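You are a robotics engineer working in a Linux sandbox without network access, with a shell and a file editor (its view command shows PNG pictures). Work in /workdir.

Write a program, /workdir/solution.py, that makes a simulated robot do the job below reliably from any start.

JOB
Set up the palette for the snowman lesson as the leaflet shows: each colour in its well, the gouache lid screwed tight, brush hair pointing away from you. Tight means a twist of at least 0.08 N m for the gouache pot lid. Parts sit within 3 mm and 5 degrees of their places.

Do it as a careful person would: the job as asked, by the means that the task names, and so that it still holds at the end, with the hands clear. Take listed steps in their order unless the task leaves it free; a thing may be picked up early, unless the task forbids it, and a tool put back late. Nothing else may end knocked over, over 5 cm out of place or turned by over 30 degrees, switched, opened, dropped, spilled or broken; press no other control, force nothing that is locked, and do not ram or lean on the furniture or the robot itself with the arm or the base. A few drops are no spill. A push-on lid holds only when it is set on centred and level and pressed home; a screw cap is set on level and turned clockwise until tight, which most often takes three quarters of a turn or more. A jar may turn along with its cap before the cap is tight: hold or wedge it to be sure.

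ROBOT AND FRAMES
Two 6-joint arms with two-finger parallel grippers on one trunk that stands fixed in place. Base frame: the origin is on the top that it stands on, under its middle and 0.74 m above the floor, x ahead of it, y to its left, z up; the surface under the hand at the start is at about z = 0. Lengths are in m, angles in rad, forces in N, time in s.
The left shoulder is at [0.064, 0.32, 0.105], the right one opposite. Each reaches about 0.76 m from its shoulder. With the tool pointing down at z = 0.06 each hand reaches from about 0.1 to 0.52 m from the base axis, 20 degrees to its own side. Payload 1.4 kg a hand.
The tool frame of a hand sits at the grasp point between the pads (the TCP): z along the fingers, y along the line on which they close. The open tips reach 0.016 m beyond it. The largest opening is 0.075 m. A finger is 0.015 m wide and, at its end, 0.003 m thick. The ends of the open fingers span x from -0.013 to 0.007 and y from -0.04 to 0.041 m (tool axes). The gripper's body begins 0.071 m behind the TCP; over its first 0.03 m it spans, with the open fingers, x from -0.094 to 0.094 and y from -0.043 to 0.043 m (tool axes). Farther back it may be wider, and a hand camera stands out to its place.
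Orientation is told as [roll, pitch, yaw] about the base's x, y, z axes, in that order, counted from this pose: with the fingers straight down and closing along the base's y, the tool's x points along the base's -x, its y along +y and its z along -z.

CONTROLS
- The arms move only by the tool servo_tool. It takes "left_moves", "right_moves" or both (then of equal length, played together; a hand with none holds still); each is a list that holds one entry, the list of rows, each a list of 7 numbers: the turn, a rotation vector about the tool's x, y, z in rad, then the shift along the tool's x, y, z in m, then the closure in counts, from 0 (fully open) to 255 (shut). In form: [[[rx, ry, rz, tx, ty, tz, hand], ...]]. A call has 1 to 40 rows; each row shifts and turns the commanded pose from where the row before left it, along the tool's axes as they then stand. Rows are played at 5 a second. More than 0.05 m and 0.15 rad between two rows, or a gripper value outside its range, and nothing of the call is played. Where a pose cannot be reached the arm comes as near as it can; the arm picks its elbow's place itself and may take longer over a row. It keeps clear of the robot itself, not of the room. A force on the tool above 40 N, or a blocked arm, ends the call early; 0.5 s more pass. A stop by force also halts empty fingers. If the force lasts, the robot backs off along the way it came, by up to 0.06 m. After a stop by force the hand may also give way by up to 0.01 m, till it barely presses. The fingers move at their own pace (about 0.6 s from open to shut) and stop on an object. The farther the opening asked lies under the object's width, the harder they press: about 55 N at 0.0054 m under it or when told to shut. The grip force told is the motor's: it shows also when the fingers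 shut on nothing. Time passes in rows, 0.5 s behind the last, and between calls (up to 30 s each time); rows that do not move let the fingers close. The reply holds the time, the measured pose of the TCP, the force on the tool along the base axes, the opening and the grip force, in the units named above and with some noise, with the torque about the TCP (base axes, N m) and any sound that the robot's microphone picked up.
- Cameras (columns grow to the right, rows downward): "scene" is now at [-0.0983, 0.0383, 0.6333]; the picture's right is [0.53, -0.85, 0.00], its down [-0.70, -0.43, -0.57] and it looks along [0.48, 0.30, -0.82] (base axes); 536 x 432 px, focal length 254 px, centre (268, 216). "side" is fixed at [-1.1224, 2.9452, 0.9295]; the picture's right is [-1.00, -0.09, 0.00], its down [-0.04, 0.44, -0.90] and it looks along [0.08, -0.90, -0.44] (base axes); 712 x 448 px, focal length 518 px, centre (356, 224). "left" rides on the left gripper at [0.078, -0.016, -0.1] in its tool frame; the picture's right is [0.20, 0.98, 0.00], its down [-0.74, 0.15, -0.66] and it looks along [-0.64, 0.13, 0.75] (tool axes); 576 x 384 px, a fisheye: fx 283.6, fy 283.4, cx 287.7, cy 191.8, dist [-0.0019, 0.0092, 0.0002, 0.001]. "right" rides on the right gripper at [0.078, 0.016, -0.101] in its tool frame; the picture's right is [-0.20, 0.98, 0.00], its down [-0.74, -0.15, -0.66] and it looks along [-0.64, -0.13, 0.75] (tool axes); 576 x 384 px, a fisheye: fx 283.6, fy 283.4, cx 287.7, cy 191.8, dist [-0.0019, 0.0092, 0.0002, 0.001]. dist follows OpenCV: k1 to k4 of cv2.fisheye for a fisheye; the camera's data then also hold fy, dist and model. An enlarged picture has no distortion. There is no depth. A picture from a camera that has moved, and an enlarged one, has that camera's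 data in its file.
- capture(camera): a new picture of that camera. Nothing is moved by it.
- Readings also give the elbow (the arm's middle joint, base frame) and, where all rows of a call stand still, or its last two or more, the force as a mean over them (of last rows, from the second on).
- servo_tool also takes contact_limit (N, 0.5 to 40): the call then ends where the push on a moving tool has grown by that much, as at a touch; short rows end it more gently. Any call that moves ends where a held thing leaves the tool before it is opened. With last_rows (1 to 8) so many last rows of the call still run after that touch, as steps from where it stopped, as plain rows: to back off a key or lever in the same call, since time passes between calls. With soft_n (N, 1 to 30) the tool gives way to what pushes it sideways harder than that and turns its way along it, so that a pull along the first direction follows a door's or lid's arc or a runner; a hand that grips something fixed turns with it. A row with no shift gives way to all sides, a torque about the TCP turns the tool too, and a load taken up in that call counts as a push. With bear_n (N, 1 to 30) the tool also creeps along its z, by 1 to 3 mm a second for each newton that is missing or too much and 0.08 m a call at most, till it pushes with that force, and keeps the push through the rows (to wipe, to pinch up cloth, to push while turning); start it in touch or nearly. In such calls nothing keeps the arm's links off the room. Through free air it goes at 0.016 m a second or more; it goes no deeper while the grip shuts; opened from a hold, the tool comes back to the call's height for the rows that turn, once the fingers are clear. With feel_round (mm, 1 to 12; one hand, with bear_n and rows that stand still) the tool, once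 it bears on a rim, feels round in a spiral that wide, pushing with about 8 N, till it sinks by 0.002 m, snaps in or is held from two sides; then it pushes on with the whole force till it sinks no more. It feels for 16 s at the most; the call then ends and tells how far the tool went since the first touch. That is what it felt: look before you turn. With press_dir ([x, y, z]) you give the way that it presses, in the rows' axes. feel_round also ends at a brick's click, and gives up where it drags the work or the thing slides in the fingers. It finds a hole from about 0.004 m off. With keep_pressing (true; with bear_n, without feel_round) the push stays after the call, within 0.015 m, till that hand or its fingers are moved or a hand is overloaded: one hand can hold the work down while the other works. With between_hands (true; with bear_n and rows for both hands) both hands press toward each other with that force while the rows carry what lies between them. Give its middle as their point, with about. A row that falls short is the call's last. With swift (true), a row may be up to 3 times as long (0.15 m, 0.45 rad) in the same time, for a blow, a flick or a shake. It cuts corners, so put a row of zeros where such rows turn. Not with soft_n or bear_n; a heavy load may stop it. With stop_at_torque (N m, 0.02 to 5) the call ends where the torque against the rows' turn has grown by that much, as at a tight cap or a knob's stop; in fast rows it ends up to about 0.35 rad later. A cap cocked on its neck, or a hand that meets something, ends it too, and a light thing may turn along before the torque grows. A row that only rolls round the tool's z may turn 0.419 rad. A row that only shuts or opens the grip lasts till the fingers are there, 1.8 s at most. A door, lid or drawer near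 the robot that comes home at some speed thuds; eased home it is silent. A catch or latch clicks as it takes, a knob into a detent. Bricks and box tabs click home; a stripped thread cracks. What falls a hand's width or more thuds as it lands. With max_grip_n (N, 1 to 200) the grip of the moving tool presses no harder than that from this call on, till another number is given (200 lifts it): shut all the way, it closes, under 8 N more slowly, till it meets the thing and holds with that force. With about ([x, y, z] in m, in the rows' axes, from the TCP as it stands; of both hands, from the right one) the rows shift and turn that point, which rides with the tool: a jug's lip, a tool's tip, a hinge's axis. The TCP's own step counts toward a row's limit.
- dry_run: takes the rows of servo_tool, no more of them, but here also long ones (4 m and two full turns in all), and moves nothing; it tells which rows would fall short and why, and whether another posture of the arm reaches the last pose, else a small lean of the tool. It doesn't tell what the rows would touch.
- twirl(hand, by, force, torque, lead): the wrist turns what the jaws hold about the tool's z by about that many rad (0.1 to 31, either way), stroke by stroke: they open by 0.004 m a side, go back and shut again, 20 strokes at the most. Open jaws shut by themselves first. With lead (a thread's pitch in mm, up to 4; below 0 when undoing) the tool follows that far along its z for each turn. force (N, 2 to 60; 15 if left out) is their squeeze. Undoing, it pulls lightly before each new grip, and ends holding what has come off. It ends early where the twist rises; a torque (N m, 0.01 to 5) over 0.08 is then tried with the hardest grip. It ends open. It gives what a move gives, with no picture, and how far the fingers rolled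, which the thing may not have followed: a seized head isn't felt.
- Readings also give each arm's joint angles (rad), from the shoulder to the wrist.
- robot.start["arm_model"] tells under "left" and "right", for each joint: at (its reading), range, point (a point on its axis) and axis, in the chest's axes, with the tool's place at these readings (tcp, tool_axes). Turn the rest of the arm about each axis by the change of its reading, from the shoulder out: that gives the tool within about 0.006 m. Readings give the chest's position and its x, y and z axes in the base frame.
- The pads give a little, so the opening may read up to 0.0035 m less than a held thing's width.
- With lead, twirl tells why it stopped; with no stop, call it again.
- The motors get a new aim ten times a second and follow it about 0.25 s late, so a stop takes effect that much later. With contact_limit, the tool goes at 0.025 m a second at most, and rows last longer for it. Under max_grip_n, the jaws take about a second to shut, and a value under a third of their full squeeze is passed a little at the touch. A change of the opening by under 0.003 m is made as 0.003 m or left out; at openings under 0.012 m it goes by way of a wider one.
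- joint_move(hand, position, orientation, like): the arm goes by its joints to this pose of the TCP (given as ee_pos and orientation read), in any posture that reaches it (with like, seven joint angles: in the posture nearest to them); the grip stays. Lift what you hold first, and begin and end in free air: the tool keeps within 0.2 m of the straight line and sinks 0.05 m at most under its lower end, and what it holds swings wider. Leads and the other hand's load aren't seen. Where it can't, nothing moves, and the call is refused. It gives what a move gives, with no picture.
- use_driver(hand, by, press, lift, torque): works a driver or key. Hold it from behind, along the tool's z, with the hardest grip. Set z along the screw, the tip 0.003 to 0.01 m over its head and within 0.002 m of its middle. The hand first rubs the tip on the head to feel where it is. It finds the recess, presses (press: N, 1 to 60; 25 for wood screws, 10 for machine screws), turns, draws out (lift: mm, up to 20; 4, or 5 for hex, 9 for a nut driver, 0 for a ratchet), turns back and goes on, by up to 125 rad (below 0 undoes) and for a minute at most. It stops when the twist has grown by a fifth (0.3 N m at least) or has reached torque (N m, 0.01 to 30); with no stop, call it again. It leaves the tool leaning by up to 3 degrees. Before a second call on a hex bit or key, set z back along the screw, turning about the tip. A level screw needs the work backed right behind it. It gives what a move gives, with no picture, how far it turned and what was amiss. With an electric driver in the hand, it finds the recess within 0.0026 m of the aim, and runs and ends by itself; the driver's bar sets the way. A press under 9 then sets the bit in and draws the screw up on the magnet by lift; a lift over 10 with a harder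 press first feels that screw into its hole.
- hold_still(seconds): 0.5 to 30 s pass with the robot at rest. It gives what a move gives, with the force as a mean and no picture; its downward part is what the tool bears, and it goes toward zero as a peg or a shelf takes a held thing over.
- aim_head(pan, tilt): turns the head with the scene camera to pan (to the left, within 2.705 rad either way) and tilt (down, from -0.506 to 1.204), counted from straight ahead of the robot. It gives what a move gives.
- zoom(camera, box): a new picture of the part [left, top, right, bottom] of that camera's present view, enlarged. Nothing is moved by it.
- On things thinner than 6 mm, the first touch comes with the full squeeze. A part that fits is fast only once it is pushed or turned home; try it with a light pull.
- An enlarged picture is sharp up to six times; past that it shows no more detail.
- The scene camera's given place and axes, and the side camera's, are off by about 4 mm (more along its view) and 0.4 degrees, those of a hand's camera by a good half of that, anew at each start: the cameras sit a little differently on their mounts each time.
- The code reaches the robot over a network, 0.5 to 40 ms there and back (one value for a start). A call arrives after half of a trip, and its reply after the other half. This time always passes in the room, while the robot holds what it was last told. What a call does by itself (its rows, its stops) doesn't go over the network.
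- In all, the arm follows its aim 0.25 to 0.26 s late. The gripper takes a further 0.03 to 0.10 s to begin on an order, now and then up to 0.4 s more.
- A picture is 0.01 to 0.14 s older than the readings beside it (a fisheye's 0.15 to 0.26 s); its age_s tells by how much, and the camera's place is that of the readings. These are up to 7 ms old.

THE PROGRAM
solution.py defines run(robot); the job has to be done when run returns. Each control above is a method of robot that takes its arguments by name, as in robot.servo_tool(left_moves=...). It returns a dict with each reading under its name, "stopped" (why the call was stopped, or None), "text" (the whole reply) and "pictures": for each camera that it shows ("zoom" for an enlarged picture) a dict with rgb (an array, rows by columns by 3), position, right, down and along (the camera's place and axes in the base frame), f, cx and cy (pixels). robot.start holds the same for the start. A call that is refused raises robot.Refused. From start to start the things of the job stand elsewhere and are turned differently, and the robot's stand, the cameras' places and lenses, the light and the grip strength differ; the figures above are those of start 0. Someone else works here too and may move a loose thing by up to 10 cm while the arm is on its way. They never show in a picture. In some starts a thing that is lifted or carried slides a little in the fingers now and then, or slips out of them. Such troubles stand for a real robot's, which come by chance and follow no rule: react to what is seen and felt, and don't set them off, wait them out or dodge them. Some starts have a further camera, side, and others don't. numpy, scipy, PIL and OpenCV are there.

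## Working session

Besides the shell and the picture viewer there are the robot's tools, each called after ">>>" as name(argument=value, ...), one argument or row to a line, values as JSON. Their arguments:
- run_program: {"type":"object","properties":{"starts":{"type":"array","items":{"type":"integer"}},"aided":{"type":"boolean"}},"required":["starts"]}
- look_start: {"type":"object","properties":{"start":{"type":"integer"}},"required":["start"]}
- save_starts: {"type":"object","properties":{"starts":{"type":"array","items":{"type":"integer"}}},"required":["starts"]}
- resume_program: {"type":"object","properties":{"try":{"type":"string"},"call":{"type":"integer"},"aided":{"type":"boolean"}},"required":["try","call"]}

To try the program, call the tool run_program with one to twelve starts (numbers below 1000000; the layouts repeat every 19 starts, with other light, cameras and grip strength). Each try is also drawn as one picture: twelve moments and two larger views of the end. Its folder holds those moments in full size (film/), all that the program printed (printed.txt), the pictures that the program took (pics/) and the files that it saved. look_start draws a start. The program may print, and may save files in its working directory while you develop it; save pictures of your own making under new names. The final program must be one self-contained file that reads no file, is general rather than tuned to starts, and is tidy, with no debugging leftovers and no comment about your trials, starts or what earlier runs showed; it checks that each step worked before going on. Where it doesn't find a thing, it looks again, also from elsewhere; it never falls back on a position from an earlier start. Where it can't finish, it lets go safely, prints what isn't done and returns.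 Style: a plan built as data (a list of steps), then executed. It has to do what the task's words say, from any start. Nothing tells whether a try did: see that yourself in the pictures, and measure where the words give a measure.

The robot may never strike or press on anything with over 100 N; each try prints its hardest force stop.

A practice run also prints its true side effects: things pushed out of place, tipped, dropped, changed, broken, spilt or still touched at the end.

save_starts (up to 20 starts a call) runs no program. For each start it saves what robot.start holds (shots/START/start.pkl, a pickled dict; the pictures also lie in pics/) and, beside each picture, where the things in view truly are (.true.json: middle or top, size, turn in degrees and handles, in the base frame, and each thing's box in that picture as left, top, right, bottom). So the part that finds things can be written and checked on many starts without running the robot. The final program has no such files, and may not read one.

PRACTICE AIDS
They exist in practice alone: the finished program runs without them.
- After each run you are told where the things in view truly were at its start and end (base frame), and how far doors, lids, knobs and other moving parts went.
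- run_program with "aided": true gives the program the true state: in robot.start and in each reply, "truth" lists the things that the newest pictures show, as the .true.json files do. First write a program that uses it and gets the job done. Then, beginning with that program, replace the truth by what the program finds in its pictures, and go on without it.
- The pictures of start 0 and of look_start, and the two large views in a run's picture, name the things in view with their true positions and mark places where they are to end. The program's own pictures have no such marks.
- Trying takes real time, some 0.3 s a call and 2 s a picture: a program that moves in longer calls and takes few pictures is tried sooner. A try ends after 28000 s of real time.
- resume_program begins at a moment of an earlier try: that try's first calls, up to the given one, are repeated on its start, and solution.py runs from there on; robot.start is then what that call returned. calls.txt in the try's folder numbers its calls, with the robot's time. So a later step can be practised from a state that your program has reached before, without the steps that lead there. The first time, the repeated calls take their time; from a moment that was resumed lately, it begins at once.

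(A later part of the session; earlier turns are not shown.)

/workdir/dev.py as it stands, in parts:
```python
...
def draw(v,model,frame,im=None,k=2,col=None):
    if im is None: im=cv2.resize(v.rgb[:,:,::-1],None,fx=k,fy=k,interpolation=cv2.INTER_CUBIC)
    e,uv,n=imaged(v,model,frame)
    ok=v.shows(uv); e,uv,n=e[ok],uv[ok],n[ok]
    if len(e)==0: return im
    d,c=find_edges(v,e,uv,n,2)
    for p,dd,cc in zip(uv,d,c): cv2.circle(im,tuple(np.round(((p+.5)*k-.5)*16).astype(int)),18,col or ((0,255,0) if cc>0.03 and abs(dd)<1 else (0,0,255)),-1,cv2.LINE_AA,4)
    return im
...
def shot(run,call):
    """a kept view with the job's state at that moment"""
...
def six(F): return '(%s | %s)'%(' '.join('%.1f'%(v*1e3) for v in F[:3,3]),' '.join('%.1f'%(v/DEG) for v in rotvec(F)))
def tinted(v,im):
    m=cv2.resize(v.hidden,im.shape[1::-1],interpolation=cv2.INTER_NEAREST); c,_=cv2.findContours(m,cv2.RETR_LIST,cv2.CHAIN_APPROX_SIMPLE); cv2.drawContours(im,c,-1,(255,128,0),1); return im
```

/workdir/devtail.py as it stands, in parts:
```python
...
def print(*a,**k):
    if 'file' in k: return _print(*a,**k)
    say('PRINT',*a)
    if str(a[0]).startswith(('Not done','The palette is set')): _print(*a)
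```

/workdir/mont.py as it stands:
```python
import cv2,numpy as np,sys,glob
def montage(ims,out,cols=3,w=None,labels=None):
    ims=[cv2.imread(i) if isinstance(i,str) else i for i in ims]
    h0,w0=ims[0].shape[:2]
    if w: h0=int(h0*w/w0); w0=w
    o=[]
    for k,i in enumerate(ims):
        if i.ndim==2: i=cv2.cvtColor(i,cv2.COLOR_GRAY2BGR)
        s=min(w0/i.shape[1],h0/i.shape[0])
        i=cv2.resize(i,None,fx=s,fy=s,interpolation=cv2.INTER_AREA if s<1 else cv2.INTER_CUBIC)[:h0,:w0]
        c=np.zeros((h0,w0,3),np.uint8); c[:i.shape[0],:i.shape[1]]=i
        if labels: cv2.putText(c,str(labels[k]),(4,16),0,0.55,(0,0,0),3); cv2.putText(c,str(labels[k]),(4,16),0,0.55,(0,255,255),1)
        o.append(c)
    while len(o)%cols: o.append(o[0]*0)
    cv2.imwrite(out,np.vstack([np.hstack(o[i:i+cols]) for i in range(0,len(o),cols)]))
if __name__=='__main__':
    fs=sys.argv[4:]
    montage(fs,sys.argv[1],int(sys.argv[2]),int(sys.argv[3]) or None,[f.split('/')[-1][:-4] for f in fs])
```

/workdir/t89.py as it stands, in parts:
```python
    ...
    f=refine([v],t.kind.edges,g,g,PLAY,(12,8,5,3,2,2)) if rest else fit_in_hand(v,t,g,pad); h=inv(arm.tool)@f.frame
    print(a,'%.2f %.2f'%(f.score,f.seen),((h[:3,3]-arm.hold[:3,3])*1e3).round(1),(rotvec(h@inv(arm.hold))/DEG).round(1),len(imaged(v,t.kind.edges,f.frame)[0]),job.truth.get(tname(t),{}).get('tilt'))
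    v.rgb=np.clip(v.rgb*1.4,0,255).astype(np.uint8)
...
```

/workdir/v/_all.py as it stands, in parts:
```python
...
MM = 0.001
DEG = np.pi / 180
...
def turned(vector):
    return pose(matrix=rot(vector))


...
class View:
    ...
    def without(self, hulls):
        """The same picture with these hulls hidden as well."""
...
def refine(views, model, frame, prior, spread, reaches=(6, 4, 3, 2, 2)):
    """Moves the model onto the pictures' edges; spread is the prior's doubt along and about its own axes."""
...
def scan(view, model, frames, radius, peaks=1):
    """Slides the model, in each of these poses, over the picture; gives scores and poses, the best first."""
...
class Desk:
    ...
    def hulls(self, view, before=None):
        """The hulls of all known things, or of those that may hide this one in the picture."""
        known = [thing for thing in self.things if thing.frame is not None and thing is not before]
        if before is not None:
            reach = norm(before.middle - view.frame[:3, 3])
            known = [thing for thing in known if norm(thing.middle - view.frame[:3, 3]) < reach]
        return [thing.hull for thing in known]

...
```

```bash
cd /workdir; ls runs/028_start102 | head -20; cat devtail.py | head -150
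```

```text
calls.txt
film
film.png
log.pkl
pics
printed.txt
solution.py
start.pkl
states
trace.txt
views
# ======== development only
import pickle,time,traceback,sys,os
np.set_printoptions(suppress=True,linewidth=200)
class Dev:
    robot=None; job=None; fits=[]; t0=time.time(); lines=open('trace.txt','w'); shots=0
def say(*a):
    print('[%d %.0fs %.0f]'%(Dev.robot.calls,Dev.robot.clock,time.time()-Dev.t0),*a,file=Dev.lines,flush=True)
class Logged:
    def __init__(s,robot,calls=0):
        s._r=robot; s.start=robot.start; s.Refused=robot.Refused; s.calls=calls; s.clock=0; s.truth={}; s.log=[]; s.see(robot.start)
    def see(s,r):
        s.clock=r.get('clock',s.clock)
        for x in r.get('truth') or []: s.truth[x['name']]=x
    def __getattr__(s,n):
        def f(**k):
            r=getattr(s._r,n)(**k); s.calls+=1; s.see(r)
            s.log.append((s.calls,n,k,{a:b for a,b in r.items() if a not in('pictures','truth')}))
            if r.get('stopped') and 'as much as was asked' not in r['stopped']: say('   STOPPED',r['stopped'])
            t=r.get('text','')
            if 'ound' in t or 'heard' in t: say('   TEXT',[l for l in t.splitlines() if 'ound' in l or 'heard' in l])
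            return r
        return f
def six(F): return '(%s | %s)'%(' '.join('%.1f'%(v*1e3) for v in F[:3,3]),' '.join('%.1f'%(v/DEG) for v in rotvec(F)))
TRUE_NAMES={'round brush':'crimson sable brush','wash brush':'teal wash brush','gouache pot':'square gouache pot','dipper':'steel dipper'}
def true_of(thing):
    return Dev.robot.truth.get(TRUE_NAMES.get(thing.name,thing.name.replace(' pan',' paint pan')))
def true_text(thing):
    x=true_of(thing)
    if not x: return ''
    off=round((Dev.job.desk.origin[1,3]-.285)/.05)*.05
    c=np.array(x.get('centre',x.get('middle',(0,0,0))))-[.35,.285+off,PALETTE_TOP]-middle_of(thing.kind,thing.home)
    return 'TRUE rel home %s yaw %s tilt %s'%((c*1e3).round(1),x.get('yaw'),x.get('tilt'))
def true_err(thing):
    x=true_of(thing)
    if not x: return ''
    off=round((Dev.job.desk.origin[1,3]-.285)/.05)*.05
    return 'ERR %s'%((apply(inv(Dev.job.desk.origin),thing.middle)-(np.array(x['centre'])-[.35,.285+off,PALETTE_TOP]))*1e3).round(1)
_aligned=aligned
def aligned(*a):
    Dev.fit=Dev.last; return _aligned(*a)
def keep(view,tag,**data):
    Dev.shots+=1
    d=dict(view.__dict__); d['image']=None; d['spread']={}; d['rgb']=cv2.imencode('.jpg',view.rgb,[1,97,cv2.IMWRITE_JPEG_SAMPLING_FACTOR,cv2.IMWRITE_JPEG_SAMPLING_FACTOR_444])[1]; d['hidden']=cv2.imencode('.png',view.hidden)[1]
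    os.makedirs('views',exist_ok=True)
    pickle.dump(dict(view=d,state=state(Dev.job),truth=dict(Dev.robot.truth),**data),open('views/%04d_%s.pkl'%(Dev.robot.calls,tag),'wb'))
ARM_KEYS='trail mishaps errors footing sightings closure hold aim reading opening joints mount_error stated_mount white reply'.split()
def state(job):
    return dict(arms=[{**{k:getattr(a,k) for k in ARM_KEYS if k!='reply'},'load':a.load and a.load.name} for a in job.arms],
        things={n:dict(frame=t.frame,placed=t.placed,doubtful=t.doubtful,refuted=list(t.refuted),missed=list(t.missed),approaches=t.approaches) for n,t in job.things.items()},
        desk=job.desk and (job.desk.origin,job.desk.palette),head_error=job.head_error,white=job.white,calls=Dev.robot.calls)
def restore(job,st):
    for a,d in zip(job.arms,st['arms']): a.__dict__.update(d); a.load=d['load'] and job.things[d['load']]
    for n,d in st['things'].items(): job.things[n].__dict__.update(d)
    job.desk=Desk(st['desk'][0],list(job.things.values()),job.arms); job.desk.palette=st['desk'][1]; job.head_error=st['head_error']; job.white=st['white']
def checkpoint(tag):
    os.makedirs('states',exist_ok=True)
    pickle.dump(state(Dev.job),open('states/%04d.pkl'%Dev.robot.calls,'wb')); say('CHECKPOINT',tag)
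def begin(robot,resume=None):
    """resume: (run folder, call)"""
    Dev.robot=R=Logged(robot)
    if resume:
        base=resume[0]
        R.start=pickle.load(open('/workdir/runs/%s/start.pkl'%base,'rb'))
    pickle.dump(dict(R.start),open('start.pkl','wb'))
    Dev.job=job=Job(R)
    if resume:
        restore(job,pickle.load(open('/workdir/runs/%s/states/%04d.pkl'%resume,'rb')))
        R.calls=resume[1]; job.head=View(R.capture(camera='scene')['pictures']['scene'])
    return job
def finish():
    pickle.dump(Dev.robot.log,open('log.pkl','wb'))
def wrap_method(cls,name,after=None,before=None):
    f=getattr(cls,name)
    def g(s,*a,**k):
        if before: before(s,*a,**k)
        try: r=f(s,*a,**k)
        except Trouble as e:
            if not hasattr(e,'told'): e.told=1; say('TROUBLE in',name,':',e)
            raise
        if after: after(r,s,*a,**k)
        return r
    setattr(cls,name,g)
_refine=refine
def refine(*a,**k):
    f=_refine(*a,**k); Dev.last=f; return f
_best=best_fit
def best_fit(*a):
    f=_best(*a); Dev.last=f; return f
wrap_method(Arm,'look',lambda r,s,*a:keep(r,s.side+('_zoom' if a else '_wide')))
wrap_method(Job,'head_view',lambda r,s,*a:keep(r,'head'))
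wrap_method(Arm,'find_fingers',lambda r,s:say('fingers',s.side,r,'%.2f'%Dev.last.score,six(s.mount_error)))
wrap_method(Arm,'learn',lambda r,s,seen,c,p:say('learn',s.side,(s.errors*np.r_[[1/DEG]*8,[1e3]*3]).round(1),'res',six(inv(p)@s.tool@seen)))
wrap_method(Job,'palette_in',lambda r,s,*a,**k:say('palette %.2f seen %.2f'%(r.score,r.seen),six(inv(s.desk.palette)@r.frame)))
def _ex_before(s,arm,t): Dev.before=t.frame
wrap_method(Job,'examine',lambda r,s,arm,t:say('examine',t.name,'moved',((t.middle-middle_of(t.kind,Dev.before))*1e3).round(1),'%.1f deg'%(gap(t.frame,Dev.before)[1]/DEG),'tilt %.1f'%(tilt_of(t.frame)/DEG),'z %.1f'%(t.frame[2,3]*1e3),'score %.2f'%Dev.fit.score,true_err(t)),_ex_before)
def _il_before(s,arm): Dev.before=arm.hold
wrap_method(Job,'inspect_load',lambda r,s,arm:say('load %.2f/%.2f'%(Dev.last.score,Dev.last.seen),'change (tool axes)',((arm.hold[:3,3]-Dev.before[:3,3])*1e3).round(1),(rotvec(arm.hold@inv(Dev.before))/DEG).round(1),'y %.1f'%(apply(arm.hold,arm.load.kind.pinch)[1]*1e3),'w %.1f'%(arm.opening*1e3),true_text(arm.load)),_il_before)
def _slide(r,s,*frames,**k):
    frame=frames[-1]
    if k.get('speed',.5)>.3: return
    e=s.tool@inv(frame); say('   miss',((s.tool[:3,3]-frame[:3,3])*1e3).round(1),(rotvec(e)/DEG).round(1),'F',s.reply[s.side+'_contact_force'],'STOP' if r else '',true_text(s.load) if s.load else '')
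wrap_method(Arm,'slide',_slide)
def _tr(r,s,*a):
    sl=lambda x:np.arccos(np.clip(-x.tool[2,2],-1,1))/DEG
    say('plan',s.thing.name,r and '%s cost %.1f slant %.0f/%.0f open %.0f home %s skew %.0f to %s'%(r.arm.side,r.cost,sl(r.pick),sl(r.put),r.pick.opening*1e3,r.home,gap(r.pick.tool,r.pick.frame@r.grip)[1]/DEG,six(r.put.frame)))
wrap_method(Planner,'next_transfer',_tr)
wrap_method(Planner,'next_nudge',lambda r,s:say('nudge',s.thing.name,r and (r.arm.side,round(r.cost,2),(r.shift*1e3).round(),six(r.start))))
wrap_method(Job,'nudge',lambda r,s,t:r and say('nudged to',six(t.frame)))
wrap_method(Job,'pick',lambda _,s,t,r:say('picked',t.name,'w %.1f'%(r.arm.opening*1e3),r.arm.reply[r.arm.side+'_gripper_force']))
wrap_method(Job,'confirm',lambda r,s,arm,t:say('CONFIRMED' if r else 'NOT CONFIRMED',t.name,'%.2f'%Dev.last.score,six(inv(s.desk.palette@t.home)@aligned(t.kind,t.frame,s.desk.palette@t.home)),true_text(t)))
wrap_method(Job,'survey',lambda r,s,*a,**k:say('surveyed; missing',[t.name for t in s.desk.things if t.frame is None],'doubtful',[t.name for t in s.desk.lying() if t.doubtful],'tilted',[(t.name,round(tilt_of(t.frame)/DEG)) for t in s.desk.lying() if tilt_of(t.frame)>.15]))
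wrap_method(Job,'check_palette',lambda r,s:say('head palette %.2f'%Dev.last.score,six(s.desk.palette)))
for _n in('travel','rest','insert','line_up','release','calibrate','place','advance','take_aim','carry','find','grasp','stroke'): wrap_method(Job,_n)
wrap_method(Job,'turn_lid',lambda r,s,arm,a:say('turn_lid %.2f %s'%r,'F',arm.reply[arm.side+'_contact_force'],'M',arm.reply[arm.side+'_moment'],'w %.1f'%(arm.opening*1e3),'tool',six(inv(s.desk.palette@arm.load.home)@arm.tool@arm.hold),true_text(s.things['gouache pot'])))
wrap_method(Job,'unload',None,lambda s,arm:say('UNLOAD',arm.load.name))
wrap_method(Job,'review',lambda r,s:say('REVIEW undone',[t.name for t in s.desk.things if not t.placed]))
def _co(r,s,step):
    say('STEP',step.words,'done' if r else 'FAILED')
    if s.desk and Dev.robot.calls>getattr(Dev,'at',0): checkpoint(step.words); Dev.at=Dev.robot.calls
wrap_method(Job,'carry_out',_co)
_run,_Job=run,Job
def run(robot):
    job=begin(robot,globals().get('RESUME')); Job.__init__=lambda s,r:(s.__dict__.update(job.__dict__),setattr(Dev,'job',s))[1]
    try: _run(job.robot)
    except Exception: say('CRASH',traceback.format_exc()); _print('CRASH',traceback.format_exc().splitlines()[-1])
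    say('END'); finish()
_print=print
def print(*a,**k):
    if 'file' in k: return _print(*a,**k)
    say('PRINT',*a)
    if str(a[0]).startswith(('Not done','The palette is set')): _print(*a)
```

```bash
cd /workdir; cat tw.sh; bash tw.sh 028_start102 518 610 | cut -c1-190 | grep -v "   miss" | head -90
```

```text
#!/bin/bash
# tw.sh run from to
awk -F'[][ ]' -v a=$2 -v b=$3 '$2>=a && $2<=b' runs/$1/trace.txt | grep -v "head palette\|CHECKPOINT\|PRINT\|\] learn\|\] palette " | sed 's/the commanded pose is now the measured one//' | cut -c1-${4:-190} | uniq -f3
[518 855s 1464] CONFIRMED wash brush 0.79 (-0.4 -1.1 -0.1 | 0.0 0.0 -0.2) 
[518 855s 1464] STEP put the wash brush in its place done
[518 855s 1466] plan round brush right cost 1.3 slant 0/0 open 27 home False skew 0 to (296.0 -56.3 9.0 | 0.0 0.0 0.0)
[521 862s 1473] examine round brush moved [-4.5 -0.8 -1. ] 0.7 deg tilt 0.2 z 22.8 score 0.90 
[526 870s 1482] picked round brush w 10.4 28.0
[528 872s 1486] load 0.81/0.37 change (tool axes) [-0.5  0.1 -0.2] [0.  0.6 0. ] y 0.1 w 10.4 
[534 881s 1496] plan round brush left cost 0.5 slant 0/0 open 18 home True skew 0 to (358.0 313.5 37.6 | 0.0 0.0 -0.2)
[537 890s 1508] examine round brush moved [ 2.4 -2.9  0.4] 0.6 deg tilt 0.1 z 9.4 score 0.90 
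[542 897s 1516] picked round brush w 10.6 16.5
[544 900s 1523] load 0.79/0.39 change (tool axes) [-0.6 -0.1 -0.2] [-0.   0.8  0.1] y -0.0 w 10.6 
[548 903s 1529] load 0.81/0.38 change (tool axes) [ 0.   0.  -0.1] [0.  0.5 0.1] y 0.0 w 10.6 
[554 910s 1541] CONFIRMED round brush 0.92 (-0.2 -0.7 0.0 | -0.0 -0.0 0.3) 
[554 910s 1541] STEP put the round brush in its place done
[558 915s 1551] STEP look over the palette done
[558 915s 1551] plan leaf green pan left cost 0.1 slant 1/0 open 50 home True skew 0 to (428.2 263.5 14.0 | 0.0 0.0 -0.0)
[560 922s 1560] NOT CONFIRMED leaf green pan 0.68 (-1.9 6.3 2.7 | -1.7 1.5 -0.5) 
[561 922s 1562] examine leaf green pan moved [ 1.1 -1.1 -0.6] 0.5 deg tilt 2.3 z 16.1 score 0.70 
[566 932s 1574] picked leaf green pan w 33.4 16.5
[568 933s 1577] load 0.60/0.80 change (tool axes) [-1.3  0.8  1.9] [-1.1 -1.5 -0.1] y 0.5 w 33.4 
[572 936s 1585] load 0.83/0.72 change (tool axes) [-0.1 -0.1 -0.2] [-0.5  0.  -0.2] y 0.2 w 33.4 
[578 944s 1597] NOT CONFIRMED leaf green pan 0.74 (-1.6 6.5 2.2 | -1.3 1.2 0.4) 
[578 944s 1597] TROUBLE in advance : the leaf green pan does not sit in its place
[579 946s 1599] plan leaf green pan left cost 0.3 slant 2/0 open 41 home True skew 0 to (428.2 263.5 14.0 | 0.0 0.0 -0.0)
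[581 947s 1603] NOT CONFIRMED leaf green pan 0.75 (-1.3 6.9 1.7 | -1.4 0.9 0.5) 
[582 947s 1605] examine leaf green pan moved [ 1.3 -1.4 -1.2] 0.8 deg tilt 1.5 z 14.5 score 0.76 
[587 956s 1615] picked leaf green pan w 33.5 16.8
[589 957s 1619] load 0.77/0.66 change (tool axes) [-1.5  0.5 -0. ] [-0.7 -1.3  0.2] y 0.3 w 33.5 
[593 960s 1627] load 0.83/0.72 change (tool axes) [ 0.4  0.  -0.4] [-0.   0.1  0. ] y 0.3 w 33.5 
[599 967s 1639] NOT CONFIRMED leaf green pan 0.61 (-4.7 -1.1 14.4 | -6.5 -16.5 -4.0) 
[599 967s 1639] TROUBLE in advance : the leaf green pan does not sit in its place
[600 969s 1641] plan leaf green pan left cost 0.4 slant 18/0 open 50 home True skew 0 to (428.2 263.5 14.0 | 0.0 0.0 -0.0)
[602 971s 1645] examine leaf green pan moved [  8.4   4.9 -12.5] 18.5 deg tilt 0.5 z 15.4 score 0.81 
[604 973s 1649] NOT CONFIRMED leaf green pan 0.73 (-4.2 -0.8 13.4 | -6.6 -17.0 -1.8) 
[605 973s 1651] examine leaf green pan moved [-0.9 -0.5  1.8] 2.9 deg tilt 16.3 z 29.1 score 0.74 
[607 975s 1655] examine leaf green pan moved [  9.    4.8 -12.6] 16.2 deg tilt 0.5 z 16.1 score 0.80 
[607 975s 1661] plan lemon pan left cost 0.9 slant 1/0 open 50 home False skew 0 to (146.2 4.1 0.0 | 0.0 0.0 0.0)
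[609 984s 1671] NOT CONFIRMED lemon pan 0.74 (-2.1 3.0 2.8 | -1.9 1.1 -0.8) 
[610 984s 1673] examine lemon pan moved [ 1.6  0.7 -1.6] 1.2 deg tilt 1.0 z 15.2 score 0.78 
```

View /workdir/runs/028_start102/film.png

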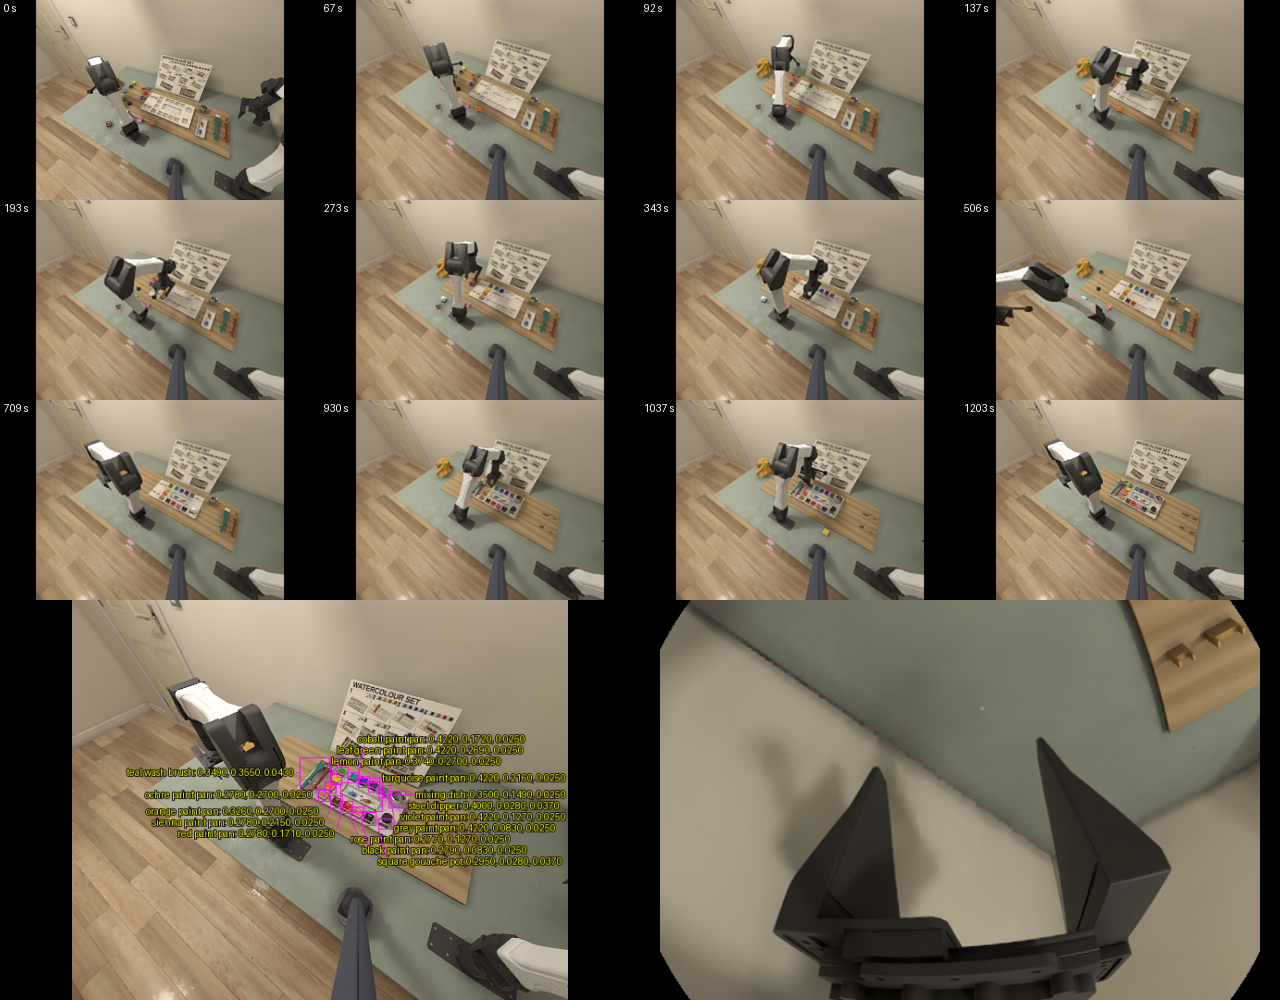

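```bash
cd /workdir; awk -F'[][ ]' '$2>=548 && $2<=582' runs/028_start102/trace.txt | grep -v "   miss" | cut -c1-190; grep "head palette" runs/028_start102/trace.txt; ls runs/028_start102/views | awk -F_ '$1>=552 && $1<=562'; cat dev.py
```

```text
[548 903s 1529] load 0.81/0.38 change (tool axes) [ 0.   0.  -0.1] [0.  0.5 0.1] y 0.0 w 10.6 
[554 910s 1541] palette 0.94 seen 0.08 (-0.8 -0.0 -0.5 | -0.1 -0.0 -0.2)
[554 910s 1541] CONFIRMED round brush 0.92 (-0.2 -0.7 0.0 | -0.0 -0.0 0.3) 
[554 910s 1541] STEP put the round brush in its place done
[554 910s 1541] CHECKPOINT put the round brush in its place
[556 915s 1549] head palette 0.89 (356.2 178.6 23.0 | 0.0 0.0 -0.0)
[558 915s 1551] STEP look over the palette done
[558 915s 1551] CHECKPOINT look over the palette
[558 915s 1551] plan leaf green pan left cost 0.1 slant 1/0 open 50 home True skew 0 to (428.2 263.5 14.0 | 0.0 0.0 -0.0)
[560 922s 1559] palette 0.79 seen 0.06 (1.2 -1.4 -0.6 | 0.2 0.1 0.1)
[560 922s 1560] NOT CONFIRMED leaf green pan 0.68 (-1.9 6.3 2.7 | -1.7 1.5 -0.5) 
[561 922s 1562] examine leaf green pan moved [ 1.1 -1.1 -0.6] 0.5 deg tilt 2.3 z 16.1 score 0.70 
[566 932s 1574] picked leaf green pan w 33.4 16.5
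[568 933s 1577] load 0.60/0.80 change (tool axes) [-1.3  0.8  1.9] [-1.1 -1.5 -0.1] y 0.5 w 33.4 
[569 933s 1580] palette 0.58 seen 0.07 (0.2 1.5 -0.0 | 0.5 -0.1 -0.1)
[569 933s 1580] palette 0.73 seen 0.08 (2.2 4.2 -5.2 | 1.9 -1.4 0.9)
[569 933s 1580] learn left [ 0.9  0.8  0.2  2.   2.4 -1.2 -0.  -1.3  6.5 -1.1  0.9] res (2.2 3.9 -5.0 | 1.9 -1.4 0.9)
[572 936s 1585] load 0.83/0.72 change (tool axes) [-0.1 -0.1 -0.2] [-0.5  0.  -0.2] y 0.2 w 33.4 
[578 944s 1596] palette 0.62 seen 0.07 (0.8 -1.5 -0.2 | -0.2 -0.1 -0.2)
[578 944s 1597] NOT CONFIRMED leaf green pan 0.74 (-1.6 6.5 2.2 | -1.3 1.2 0.4) 
[578 944s 1597] TROUBLE in advance : the leaf green pan does not sit in its place
[578 944s 1597] PRINT put the leaf green pan in its place: the leaf green pan does not sit in its place
[579 946s 1599] plan leaf green pan left cost 0.3 slant 2/0 open 41 home True skew 0 to (428.2 263.5 14.0 | 0.0 0.0 -0.0)
[581 947s 1602] palette 0.67 seen 0.07 (1.1 -1.6 -0.4 | -0.0 0.1 0.0)
[581 947s 1603] NOT CONFIRMED leaf green pan 0.75 (-1.3 6.9 1.7 | -1.4 0.9 0.5) 
[582 947s 1605] examine leaf green pan moved [ 1.3 -1.4 -1.2] 0.8 deg tilt 1.5 z 14.5 score 0.76 
[5 10s 19] head palette 0.98 (356.7 183.5 23.0 | 0.0 0.0 -0.2)
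[17 47s 191] head palette 0.96 (356.7 183.5 23.0 | 0.0 0.0 -0.2)
[264 421s 743] head palette 0.96 (356.7 183.5 23.0 | 0.0 0.0 -0.2)
[299 476s 830] head palette 0.96 (356.7 183.5 23.0 | 0.0 0.0 -0.2)
[310 476s 908] head palette 0.96 (356.7 183.5 23.0 | 0.0 0.0 -0.2)
[316 540s 967] head palette 0.96 (356.7 183.5 23.0 | 0.0 0.0 -0.2)
[394 649s 1142] head palette 0.98 (356.7 183.5 23.0 | 0.0 0.0 -0.2)
[406 671s 1184] head palette 0.95 (356.7 183.5 23.0 | 0.0 0.0 -0.2)
[556 915s 1549] head palette 0.89 (356.2 178.6 23.0 | 0.0 0.0 -0.0)
[664 1069s 1791] head palette 0.93 (356.6 183.7 23.0 | 0.0 0.0 -0.2)
[675 1069s 1819] head palette 0.97 (356.6 183.7 23.0 | 0.0 0.0 -0.2)
0554_left_zoom.pkl
0556_head.pkl
0557_head.pkl
0558_head.pkl
0560_left_zoom.pkl
0561_left_zoom.pkl
import sys,glob,pickle,importlib
def source(upto='z'):
    return ''.join(open(f).read() for f in sorted(glob.glob('/workdir/src/*.py')) if f.split('/')[-1][0]<=upto)
open('/workdir/v/_all.py','w').write(source())
sys.path.insert(0,'/workdir/v')
from _all import *
from mont import montage
np.set_printoptions(suppress=True,linewidth=200)
def load(run): return pickle.load(open(glob.glob('/workdir/runs/'+run+'/log.pkl')[0],'rb'))
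def views(log):
    out=[];last=None
    for n,k,r in log:
        if 'left_ee_pos' in r: last=r
        if n in('zoom','capture'):
            c=View(list(r['pictures'].values())[0]); c.name=k['camera']; c.kind=n; c.reading=last; out.append(c)
    return out
def draw(v,model,frame,im=None,k=2,col=None):
    if im is None: im=cv2.resize(v.rgb[:,:,::-1],None,fx=k,fy=k,interpolation=cv2.INTER_CUBIC)
    e,uv,n=imaged(v,model,frame)
    ok=v.shows(uv); e,uv,n=e[ok],uv[ok],n[ok]
    if len(e)==0: return im
    d,c=find_edges(v,e,uv,n,2)
    for p,dd,cc in zip(uv,d,c): cv2.circle(im,tuple(np.round(((p+.5)*k-.5)*16).astype(int)),18,col or ((0,255,0) if cc>0.03 and abs(dd)<1 else (0,0,255)),-1,cv2.LINE_AA,4)
    return im
def crop(v,im,frame,r=0.04,k=2):
    c=(v.project(frame[:3,3])*k).astype(int); h=int(r*v.scale(frame[:3,3])*k)
    return cv2.getRectSubPix(im,(2*h,2*h),(float(c[0]),float(c[1])))
def plane(v,frame,a,b,ra,rb,res=0.0001,gain=1):
    """rectify the plane through frame origin spanned by a (right), b (up); 5 mm grid"""
    A,B=np.meshgrid(np.arange(ra[0],ra[1],res),np.arange(rb[1],rb[0],-res))
    o=np.clip(sample(v.rgb,v.project(apply(frame,A[...,None]*a+B[...,None]*b)))*float(gain),0,255).astype(np.uint8)[:,:,::-1].copy()
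    for x in np.arange(np.ceil(ra[0]*200),ra[1]*200):
        for y in np.arange(np.ceil(rb[0]*200),rb[1]*200):
            cv2.circle(o,(int(round((x/200-ra[0])/res)),int(round((rb[1]-y/200)/res))),3 if x==0 and y==0 else 1,(0,0,255),-1)
    return o
def shot(run,call):
    """a kept view with the job's state at that moment"""
    f=glob.glob('/workdir/runs/%s/views/%04d_*.pkl'%(run,call))[0]; d=pickle.load(open(f,'rb')); v=View.__new__(View); v.gate=None; v.__dict__.update(d['view'])
    v.rgb=cv2.imdecode(v.rgb,1); v.hidden=cv2.imdecode(v.hidden,0); v.image=cv2.GaussianBlur(v.rgb.astype(np.float32),(0,0),0.7)
    class R: start=pickle.load(open(f.split('/views')[0]+'/start.pkl','rb')); Refused=Exception
    job=Job(R); st=d['state']
    for a,e in zip(job.arms,st['arms']): a.__dict__.update(e); a.footing=e.get('footing',pose(a.errors[6:9])); a.errors=np.r_[a.errors,0,0][:11]; a.load=e['load'] and job.things[e['load']]
    for n,e in st['things'].items(): job.things[n].__dict__.update(e)
    job.desk=Desk(st['desk'][0],list(job.things.values()),job.arms); job.desk.palette=st['desk'][1]; job.white=st['white']; job.truth=d['truth']
    return v,job
def six(F): return '(%s | %s)'%(' '.join('%.1f'%(v*1e3) for v in F[:3,3]),' '.join('%.1f'%(v/DEG) for v in rotvec(F)))
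def tinted(v,im):
    m=cv2.resize(v.hidden,im.shape[1::-1],interpolation=cv2.INTER_NEAREST); c,_=cv2.findContours(m,cv2.RETR_LIST,cv2.CHAIN_APPROX_SIMPLE); cv2.drawContours(im,c,-1,(255,128,0),1); return im
```

```bash
cd /workdir; cat src/f_finding.py
```

```text
# ------------------------------------------------------------ finding things

Sighting = namedtuple("Sighting", "kind frame score colour")
LEVEL, TIPPED, FALLEN, INVERTED = (0,), (20 * DEG,), (45 * DEG, 65 * DEG, 90 * DEG), (np.pi,)
STANDING = (0, 12 * DEG, 24 * DEG)
LOOSE, FLAT = [0.03, 0.03, 0.005, 0.15, 0.15, 0.3], [0.03, 0.03, 0.001, 0.01, 0.01, 0.3]
PLAY, BRUSH_PLAY = np.repeat([3 * MM, 5 * DEG], 3), np.r_[MM * np.array([1.2, 0.5, 1]), DEG * np.array([1, 1.5, 0.7])]
# How a thing may have slipped between the pads: forward and deeper in mm; pitched and askew in degrees.
SLIPS = [(range(-12, 13, 4), range(-9, 7, 3), range(-10, 31, 5)),
         ((-5, 0, 5), (-4, 0, 4), range(-8, 17, 8), range(-16, 17, 8)),
         (range(-12, 13, 4), range(-9, 7, 3), range(-30, -14, 5))]
BRUSH_SLIPS = [(range(-9, 10, 3), (0,), (0,)), ((0,), (0, 3, 6), range(-30, 31, 3))]
CLOSE_UP = (10, 7, 5, 3, 2, 2)
SURE, SEATED, LIKELY = 0.78, 0.68, 0.58
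CLEAR, DOUBTFUL = 0.56, 0.42


def is_long(kind):
    return kind.half[0] > 0.05


def is_brush(kind):
    return kind is WASH_BRUSH or kind is ROUND_BRUSH


def falls_of(kind):
    """The stances in which a thing is looked for after a fall."""
    return [] if is_long(kind) else [FALLEN] + [INVERTED] * (kind is PAN)


def has_fallen(frame):
    return bool(tilt_of(frame) > 35 * DEG)


def stances(kind, tilts):
    """Rotations to try: level, or tipped by these angles over one of its edges; by less over a far end."""
    step = min(10 * DEG, 0.009 / kind.half[0]) if kind.period else 30 * DEG
    turns = []
    for tilt in tilts:
        span, axes = 2 * np.pi if tilt % np.pi else kind.period, [X]
        if tilt and is_long(kind):
            axes = [0.4 * Y, -0.4 * Y] + [X, -X] * (kind is DISH)
        turns += [rot(yaw * Z) @ rot(tilt * axis) for axis in axes
                  for yaw in np.linspace(0, span, max(1, round(span / step)), False)]
    return turns


def resting(desk, kind, point, turn):
    """The pose with this rotation in which a thing would rest over this point."""
    corners = (CUBE * [*kind.half, kind.height / 2]) @ turn.T
    lowest = corners[corners[:, 2] < corners[:, 2].min() + 1 * MM].mean(0)
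    middle = np.r_[point[:2], desk.ground(point + lowest) - lowest[2]]
    if is_brush(kind) and abs(turn[0, 0]) > 0.95:
        middle[2] = desk.rest_level(point) or middle[2]
    return pose(middle - turn[:, 2] * kind.height / 2, turn)


def aligned(kind, frame, like):
    """Of the poses in which the thing looks the same, the one nearest to another."""
    yaw = yaw_of(inv(frame) @ like)
    return frame @ turned((round(yaw / kind.period) * kind.period if kind.period else yaw) * Z)


def above(model, level):
    """A model without the edges that are sunk in a well."""
    def edges(eye):
        samples = model(eye)
        return samples[samples[:, 0, 2] > level]
    return edges


def merit(fit):
    """A fit's score, less for what was hidden and for an unlikely stance."""
    return fit.score * min(1, fit.seen + 0.4) - 0.05 * has_fallen(fit.frame)


def best_fit(fits, frame):
    return max(fits, key=merit, default=Fit(frame, 0.0, 0.0, None))


def pinpoint(view, model, guesses, radius, reaches=(5, 4, 3, 2, 2), spread=LOOSE):
    """The best fit near these guesses."""
    matches = scan(view, model, guesses, radius)[:5]
    return best_fit([refine([view], model, frame, frame, spread, reaches) for _, frame in matches], guesses[0])


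def locate(desk, view, kind, point, radius, tilts, reaches=(5, 4, 3, 2, 2)):
    """The best fit near this point, in one of these stances. A brush is too thin to tell its depth: it lies flat."""
    guesses = [resting(desk, kind, point, turn) for turn in stances(kind, tilts)]
    spread = FLAT if is_brush(kind) and tilts == LEVEL else LOOSE
    return vetted(desk, view, pinpoint(view, kind.edges, guesses, radius, reaches, spread))


def vetted(desk, view, fit):
    """The plain underside of a pan has to be white. It tells little of its distance, so it is put on the ground."""
    if tilt_of(fit.frame) < 165 * DEG:
        return fit
    middle = middle_of(PAN, fit.frame)
    on_ground = view.on_level(view.project(middle), desk.ground(middle) + PAN.height / 2)
    face, rim = (colours_at(view, fit.frame, points).min(1) for points in (SPOTS, PAN_RIM * [1, 1, 0]))
    white = np.median(face) > 0.8 * np.percentile(rim, 70)
    return fit._replace(frame=pose(on_ground - middle) @ fit.frame, score=fit.score * white)


def close_fit(desk, view, kind, point, fit):
    """This fit of a close view, or a better one near the point in whatever stance."""
    fit = vetted(desk, view, fit)
    for tilts in [LEVEL, LEVEL, LEVEL, TIPPED] if is_long(kind) else [STANDING] + falls_of(kind):
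        if fit.score < (LIKELY if is_brush(kind) and tilts == TIPPED else SURE):
            fit = best_fit([fit, locate(desk, view, kind, point, max(0.025, kind.half[0] / 2), tilts, CLOSE_UP)], None)
            point = middle_of(kind, fit.frame) if is_long(kind) and fit.score > DOUBTFUL else point
    return fit


def fit_in_place(view, thing, home):
    """The best fit of a thing that should sit at this pose; a lid may be screwed down, a brush slid or reversed."""
    model, spread = above(thing.kind.edges, 1.5 * MM - thing.home[2, 3]), np.repeat([2 * MM, 2 * DEG], 3)
    guesses = [raised(home, -depth) for depth in np.arange(0, thing.sink + 1 * MM, 2.2 * MM)]
    if is_brush(thing.kind):
        guesses = [home @ pose(shift * MM * X, rot(yaw * Z)) for shift, yaw in grid(range(-15, 16, 3), (0, np.pi))]
        spread = 0.3 * np.array(FLAT)
    return best_fit([refine([view], model, guess, guess, spread, (6, 4, 3, 2, 2)) for guess in guesses], home)


def fit_in_hand(view, thing, guess, pad):
    """The fit of a thing between the pads, where it may have slid or swung, or be held crookedly."""
    model, brush = thing.kind.edges, is_brush(thing.kind)
    play = BRUSH_PLAY if brush else PLAY

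    def slipped(frame, forward, deeper, pitches, skews=(0,)):
        return [pad @ pose(MM * np.array([x, 0, z]), rot(DEG * np.array(turn))) @ inv(pad) @ frame
                for x, z, *turn in grid(forward, deeper, skews, pitches, skews)]

    def best_from(starts, reaches):
        return best_fit([refine([view], model, start, start, play, reaches) for start in starts], guess)

    def support(fit):
        """A pose counts for less if it explains fewer edges than the expected one, or lies far from it."""
        shown, expected = (view.shows(imaged(view, model, frame)[1]).sum() + 1 for frame in (fit.frame, guess))
        return (fit.score - 0.35) * min(shown / expected, 1) - np.dot(gap(fit.frame, guess), (4, 0.1))

    def polished(fit):
        if brush or fit.score > SURE:
            return fit
        other = best_from(slipped(fit.frame, (-1.5, 0, 1.5), (-1.5, 0, 1.5), (-3, 3)), (4, 3, 2, 2))
        return other if other.score > fit.score + 0.025 else fit

    fit = polished(best_from([guess], (12, 8, 5, 3, 2, 2)))
    for slips in BRUSH_SLIPS if brush else SLIPS:
        if fit.score < SURE:
            starts = slipped(guess, *slips)
            other = polished(best_from(starts, CLOSE_UP) if brush else pinpoint(view, model, starts, 2.5 * MM, CLOSE_UP, play))
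            fit = other if support(other) > support(fit) + 0.04 else fit
    return fit


def is_home(thing, frame, home, leniency=1.0):
    depth = np.clip(home[2, 3] - frame[2, 3], 0, thing.sink)
    shift, turn = gap(aligned(thing.kind, raised(frame, depth), home), home)
    return shift < leniency * (2.1 if is_brush(thing.kind) else 2.9) * MM and turn < leniency * 4 * DEG


def find_palette(view, guesses, radius):
    return pinpoint(view, palette_edges, guesses, radius, (8, 5, 4, 3, 2, 2), [0.03, 0.03, 0.008, 0.05, 0.05, 0.1])


def white_of(view, palette):
    """The palette's colour in this picture."""
    pixels = view.project(apply(palette, grid(np.linspace(-0.04, 0.04, 9), (0.056, 0.112, -0.122), (0,))))
    return np.percentile(sample(view.image, pixels[None])[0], 60, axis=0)


def colours_at(view, frame, points):
    values = sample(view.image, view.project(apply(frame, points))[None])[0]
    return np.where(values > 235, (values / view.white).max(1, keepdims=True), values / view.white)


def colour_of(view, kind, frame):
    """The thing's colour, where it has no glare. A pan's white rim or wall tells how deep in shade it lies."""
    eye, spots, whites = apply(inv(frame), view.frame[:3, 3]), kind.swatch, None
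    if kind is PAN and unit(eye)[2] < 0.35:
        side = max(SIDES, key=lambda side: eye @ side)
        strip = 0.017 * side + SPOTS[:, :1] * np.cross(Z, side) + 0.2 * SPOTS[:, 1:2] * Z
        spots, whites = strip + 0.014 * Z, strip + 0.005 * Z
    elif kind is PAN and view.scale(frame[:3, 3]) > 2200:
        whites = PAN_RIM
    light = 1 if whites is None else np.clip(np.percentile(colours_at(view, frame, whites).mean(1), 70) / 1.1, 0.4, 1)
    colours = colours_at(view, frame, spots)
    return np.median(colours[np.argsort(colours.min(1))[:len(colours) // 2]], 0) / light


def mismatch(thing, colour):
    """How unlike the thing's colour this one is, allowing for shade and glare; about 1 is the limit."""
    seen, known = colour + 0.1, thing.colour + 0.1
    shade, glare = np.log(seen.max() / known.max()), 1 - known / known.max()
    difference = seen / seen.max() - known / known.max()
    tint = difference @ np.linalg.solve(0.12 ** 2 * np.eye(3) + 0.4 ** 2 * np.outer(glare, glare), difference)
    return np.sqrt(tint + (shade / (0.8 if shade < 0 or thing.kind is not PAN else 0.4)) ** 2)


def sweep(desk, views, thing, tilts):
    """All that looks like this kind of thing in these pictures."""
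    kind, fallen = thing.kind, tilts in (FALLEN, INVERTED)
    turns, matches, sightings = stances(kind, tilts), [], []
    for view in views:
        pitch = 0.13 * view.focal[0]
        cells = grid(*(np.arange(size % pitch / 2, size, pitch) for size in view.size))
        for point in view.on_level(cells, 0.02):
            if desk.covers(point, 0.05) and view.scale(point) > 600:
                guesses = [resting(desk, kind, point, turn) for turn in turns]
                matches += [(score, middle_of(kind, frame), view)
                            for score, frame in scan(view, kind.edges, guesses, 0.6 * pitch / view.scale(point), 3)[:40]
                            if score > 0.66]
    spots = [other.middle for other in desk.lying() if other.placed or fallen and not other.doubtful]
    for _, point, view in sorted(matches, key=lambda match: -match[0]):
        for ground in (BOARD_TOP, PALETTE_TOP) * is_brush(kind):
            in_rests = view.on_level(view.project(point), ground + BRUSH_AXIS)
            point = in_rests if desk.rest_level(in_rests) == ground + BRUSH_AXIS else point
        if len(sightings) < (24 if kind is PAN else 8 + 8 * fallen) and desk.covers(point) and all(
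                norm((point - spot)[:2]) > 0.02 for spot in spots):
            spots.append(point)
            fit = locate(desk, view, kind, point, 0.016, tilts if fallen or is_long(kind) else STANDING)
            sightings.append(Sighting(kind, fit.frame, merit(fit), colour_of(view, kind, fit.frame)))
    return sightings


def claim(desk, sightings):
    """Gives the loose things the sightings that suit them best; returns those that were clearly seen.

    A doubtful sighting counts only for a thing of which nothing better is known. A fallen thing shows little colour."""
    loose = [thing for thing in desk.things if not thing.placed and all(arm.load is not thing for arm in desk.arms)]

    def quality(thing, sighting):
        if thing.kind is not sighting.kind or any(
                norm(middle_of(thing.kind, sighting.frame) - spot) < 0.015 for spot in thing.refuted):
            return 0.0
        unlike = mismatch(thing, sighting.colour) * (0.5 if has_fallen(sighting.frame) else 1)
        value = sighting.score - unlike / 4
        return value if value > DOUBTFUL and unlike < 1.2 else 0.0

    kept, taken = [], [thing.middle for thing in desk.things if thing.placed]
    for sighting in sorted(sightings, key=lambda sighting: -max(quality(thing, sighting) for thing in desk.things)):
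        middle = middle_of(sighting.kind, sighting.frame)
        if any(quality(thing, sighting) for thing in loose) and all(norm(middle - spot) > 0.025 for spot in taken):
            kept.append(sighting)
            taken.append(middle)
    table = np.array([[quality(thing, sighting) for sighting in kept] for thing in loose]).reshape(len(loose), len(kept))
    clear = []
    for row, column in zip(*linear_sum_assignment(np.maximum(table - DOUBTFUL, 0), maximize=True)):
        thing, frame, value = loose[row], kept[column].frame, table[row, column]
        unknown = thing.frame is None or thing.doubtful
        if value > CLEAR:
            clear.append(thing)
        if value > DOUBTFUL and unknown or value > CLEAR and norm(thing.middle - middle_of(thing.kind, frame)) > 0.012:
            thing.frame, thing.doubtful = frame, value <= CLEAR or has_fallen(frame)
    return clear
```

```bash
cd /workdir; export OMP_NUM_THREADS=1; for f in runs/*/trace.txt; do n=$(grep "head palette" $f | sed 's/.*(//' | sort -u | wc -l); if [ $n -gt 1 ]; then echo $f; grep "head palette" $f | uniq -f6 | head -5; fi; done; echo; grep -h "head palette" runs/02*/trace.txt | awk '{print $6}' | sort | uniq -c | head -20
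cat > t98.py <<'E'
from dev import *
v,job=shot('028_start102',556)
desk=job.desk
w=v.without(desk.hulls(v))
guesses=[desk.palette @ turned(yaw * Z) for yaw in np.arange(-10, 11, 2) * DEG]
for s,f in scan(w,palette_edges,guesses,0.1)[:6]:
    fit=refine([w],palette_edges,f,f,[0.03, 0.03, 0.008, 0.05, 0.05, 0.1],(8,5,4,3,2,2)); print('%.2f'%s,six(inv(desk.palette)@f),'%.2f %.2f'%(fit.score,fit.seen),six(inv(desk.palette)@fit.frame))
for r in ((8,5,4,3,2,2),(3,2,2)):
    fit=refine([w],palette_edges,desk.palette,desk.palette,np.repeat([1*MM,.2*DEG],3),r); print('%.2f %.2f'%(fit.score,fit.seen),six(inv(desk.palette)@fit.frame))
cv2.imwrite('v/a.png',tinted(w,draw(w,palette_edges,desk.palette)))
E
python t98.py
```

```text
runs/028_start102/trace.txt
[5 10s 19] head palette 0.98 (356.7 183.5 23.0 | 0.0 0.0 -0.2)
[556 915s 1549] head palette 0.89 (356.2 178.6 23.0 | 0.0 0.0 -0.0)
[664 1069s 1791] head palette 0.93 (356.6 183.7 23.0 | 0.0 0.0 -0.2)

      1 0.88
      1 0.89
      1 0.93
      3 0.95
     35 0.96
    122 0.97
     65 0.98
     25 0.99
     16 1.00
0.44 (-0.1 -5.0 0.0 | 0.0 0.0 -0.0) 0.63 0.27 (1.8 -6.6 -2.5 | -0.3 -0.3 -0.2)
0.42 (-0.1 -5.0 0.0 | 0.0 0.0 -2.0) 0.90 0.20 (10.8 -1.3 -15.2 | 0.2 -2.0 0.1)
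0.40 (-1.4 -8.1 0.0 | 0.0 0.0 2.0) 0.64 0.28 (-2.1 -8.7 3.1 | 0.0 0.4 0.0)
0.37 (-4.2 -33.7 0.0 | 0.0 0.0 4.0) 0.24 0.33 (0.2 -34.8 0.9 | 0.9 -0.9 2.2)
0.37 (152.5 3.2 0.0 | 0.0 0.0 -6.0) 0.21 0.66 (149.6 0.5 3.1 | -0.9 0.4 -5.2)
0.36 (-1.4 -8.1 0.0 | 0.0 0.0 -4.0) 0.63 0.28 (-1.3 -8.2 2.0 | -0.4 0.2 -0.2)
0.99 0.16 (0.1 -0.0 -0.0 | 0.0 0.0 -0.0)
0.99 0.16 (0.1 -0.0 -0.0 | 0.0 0.0 -0.0)
```

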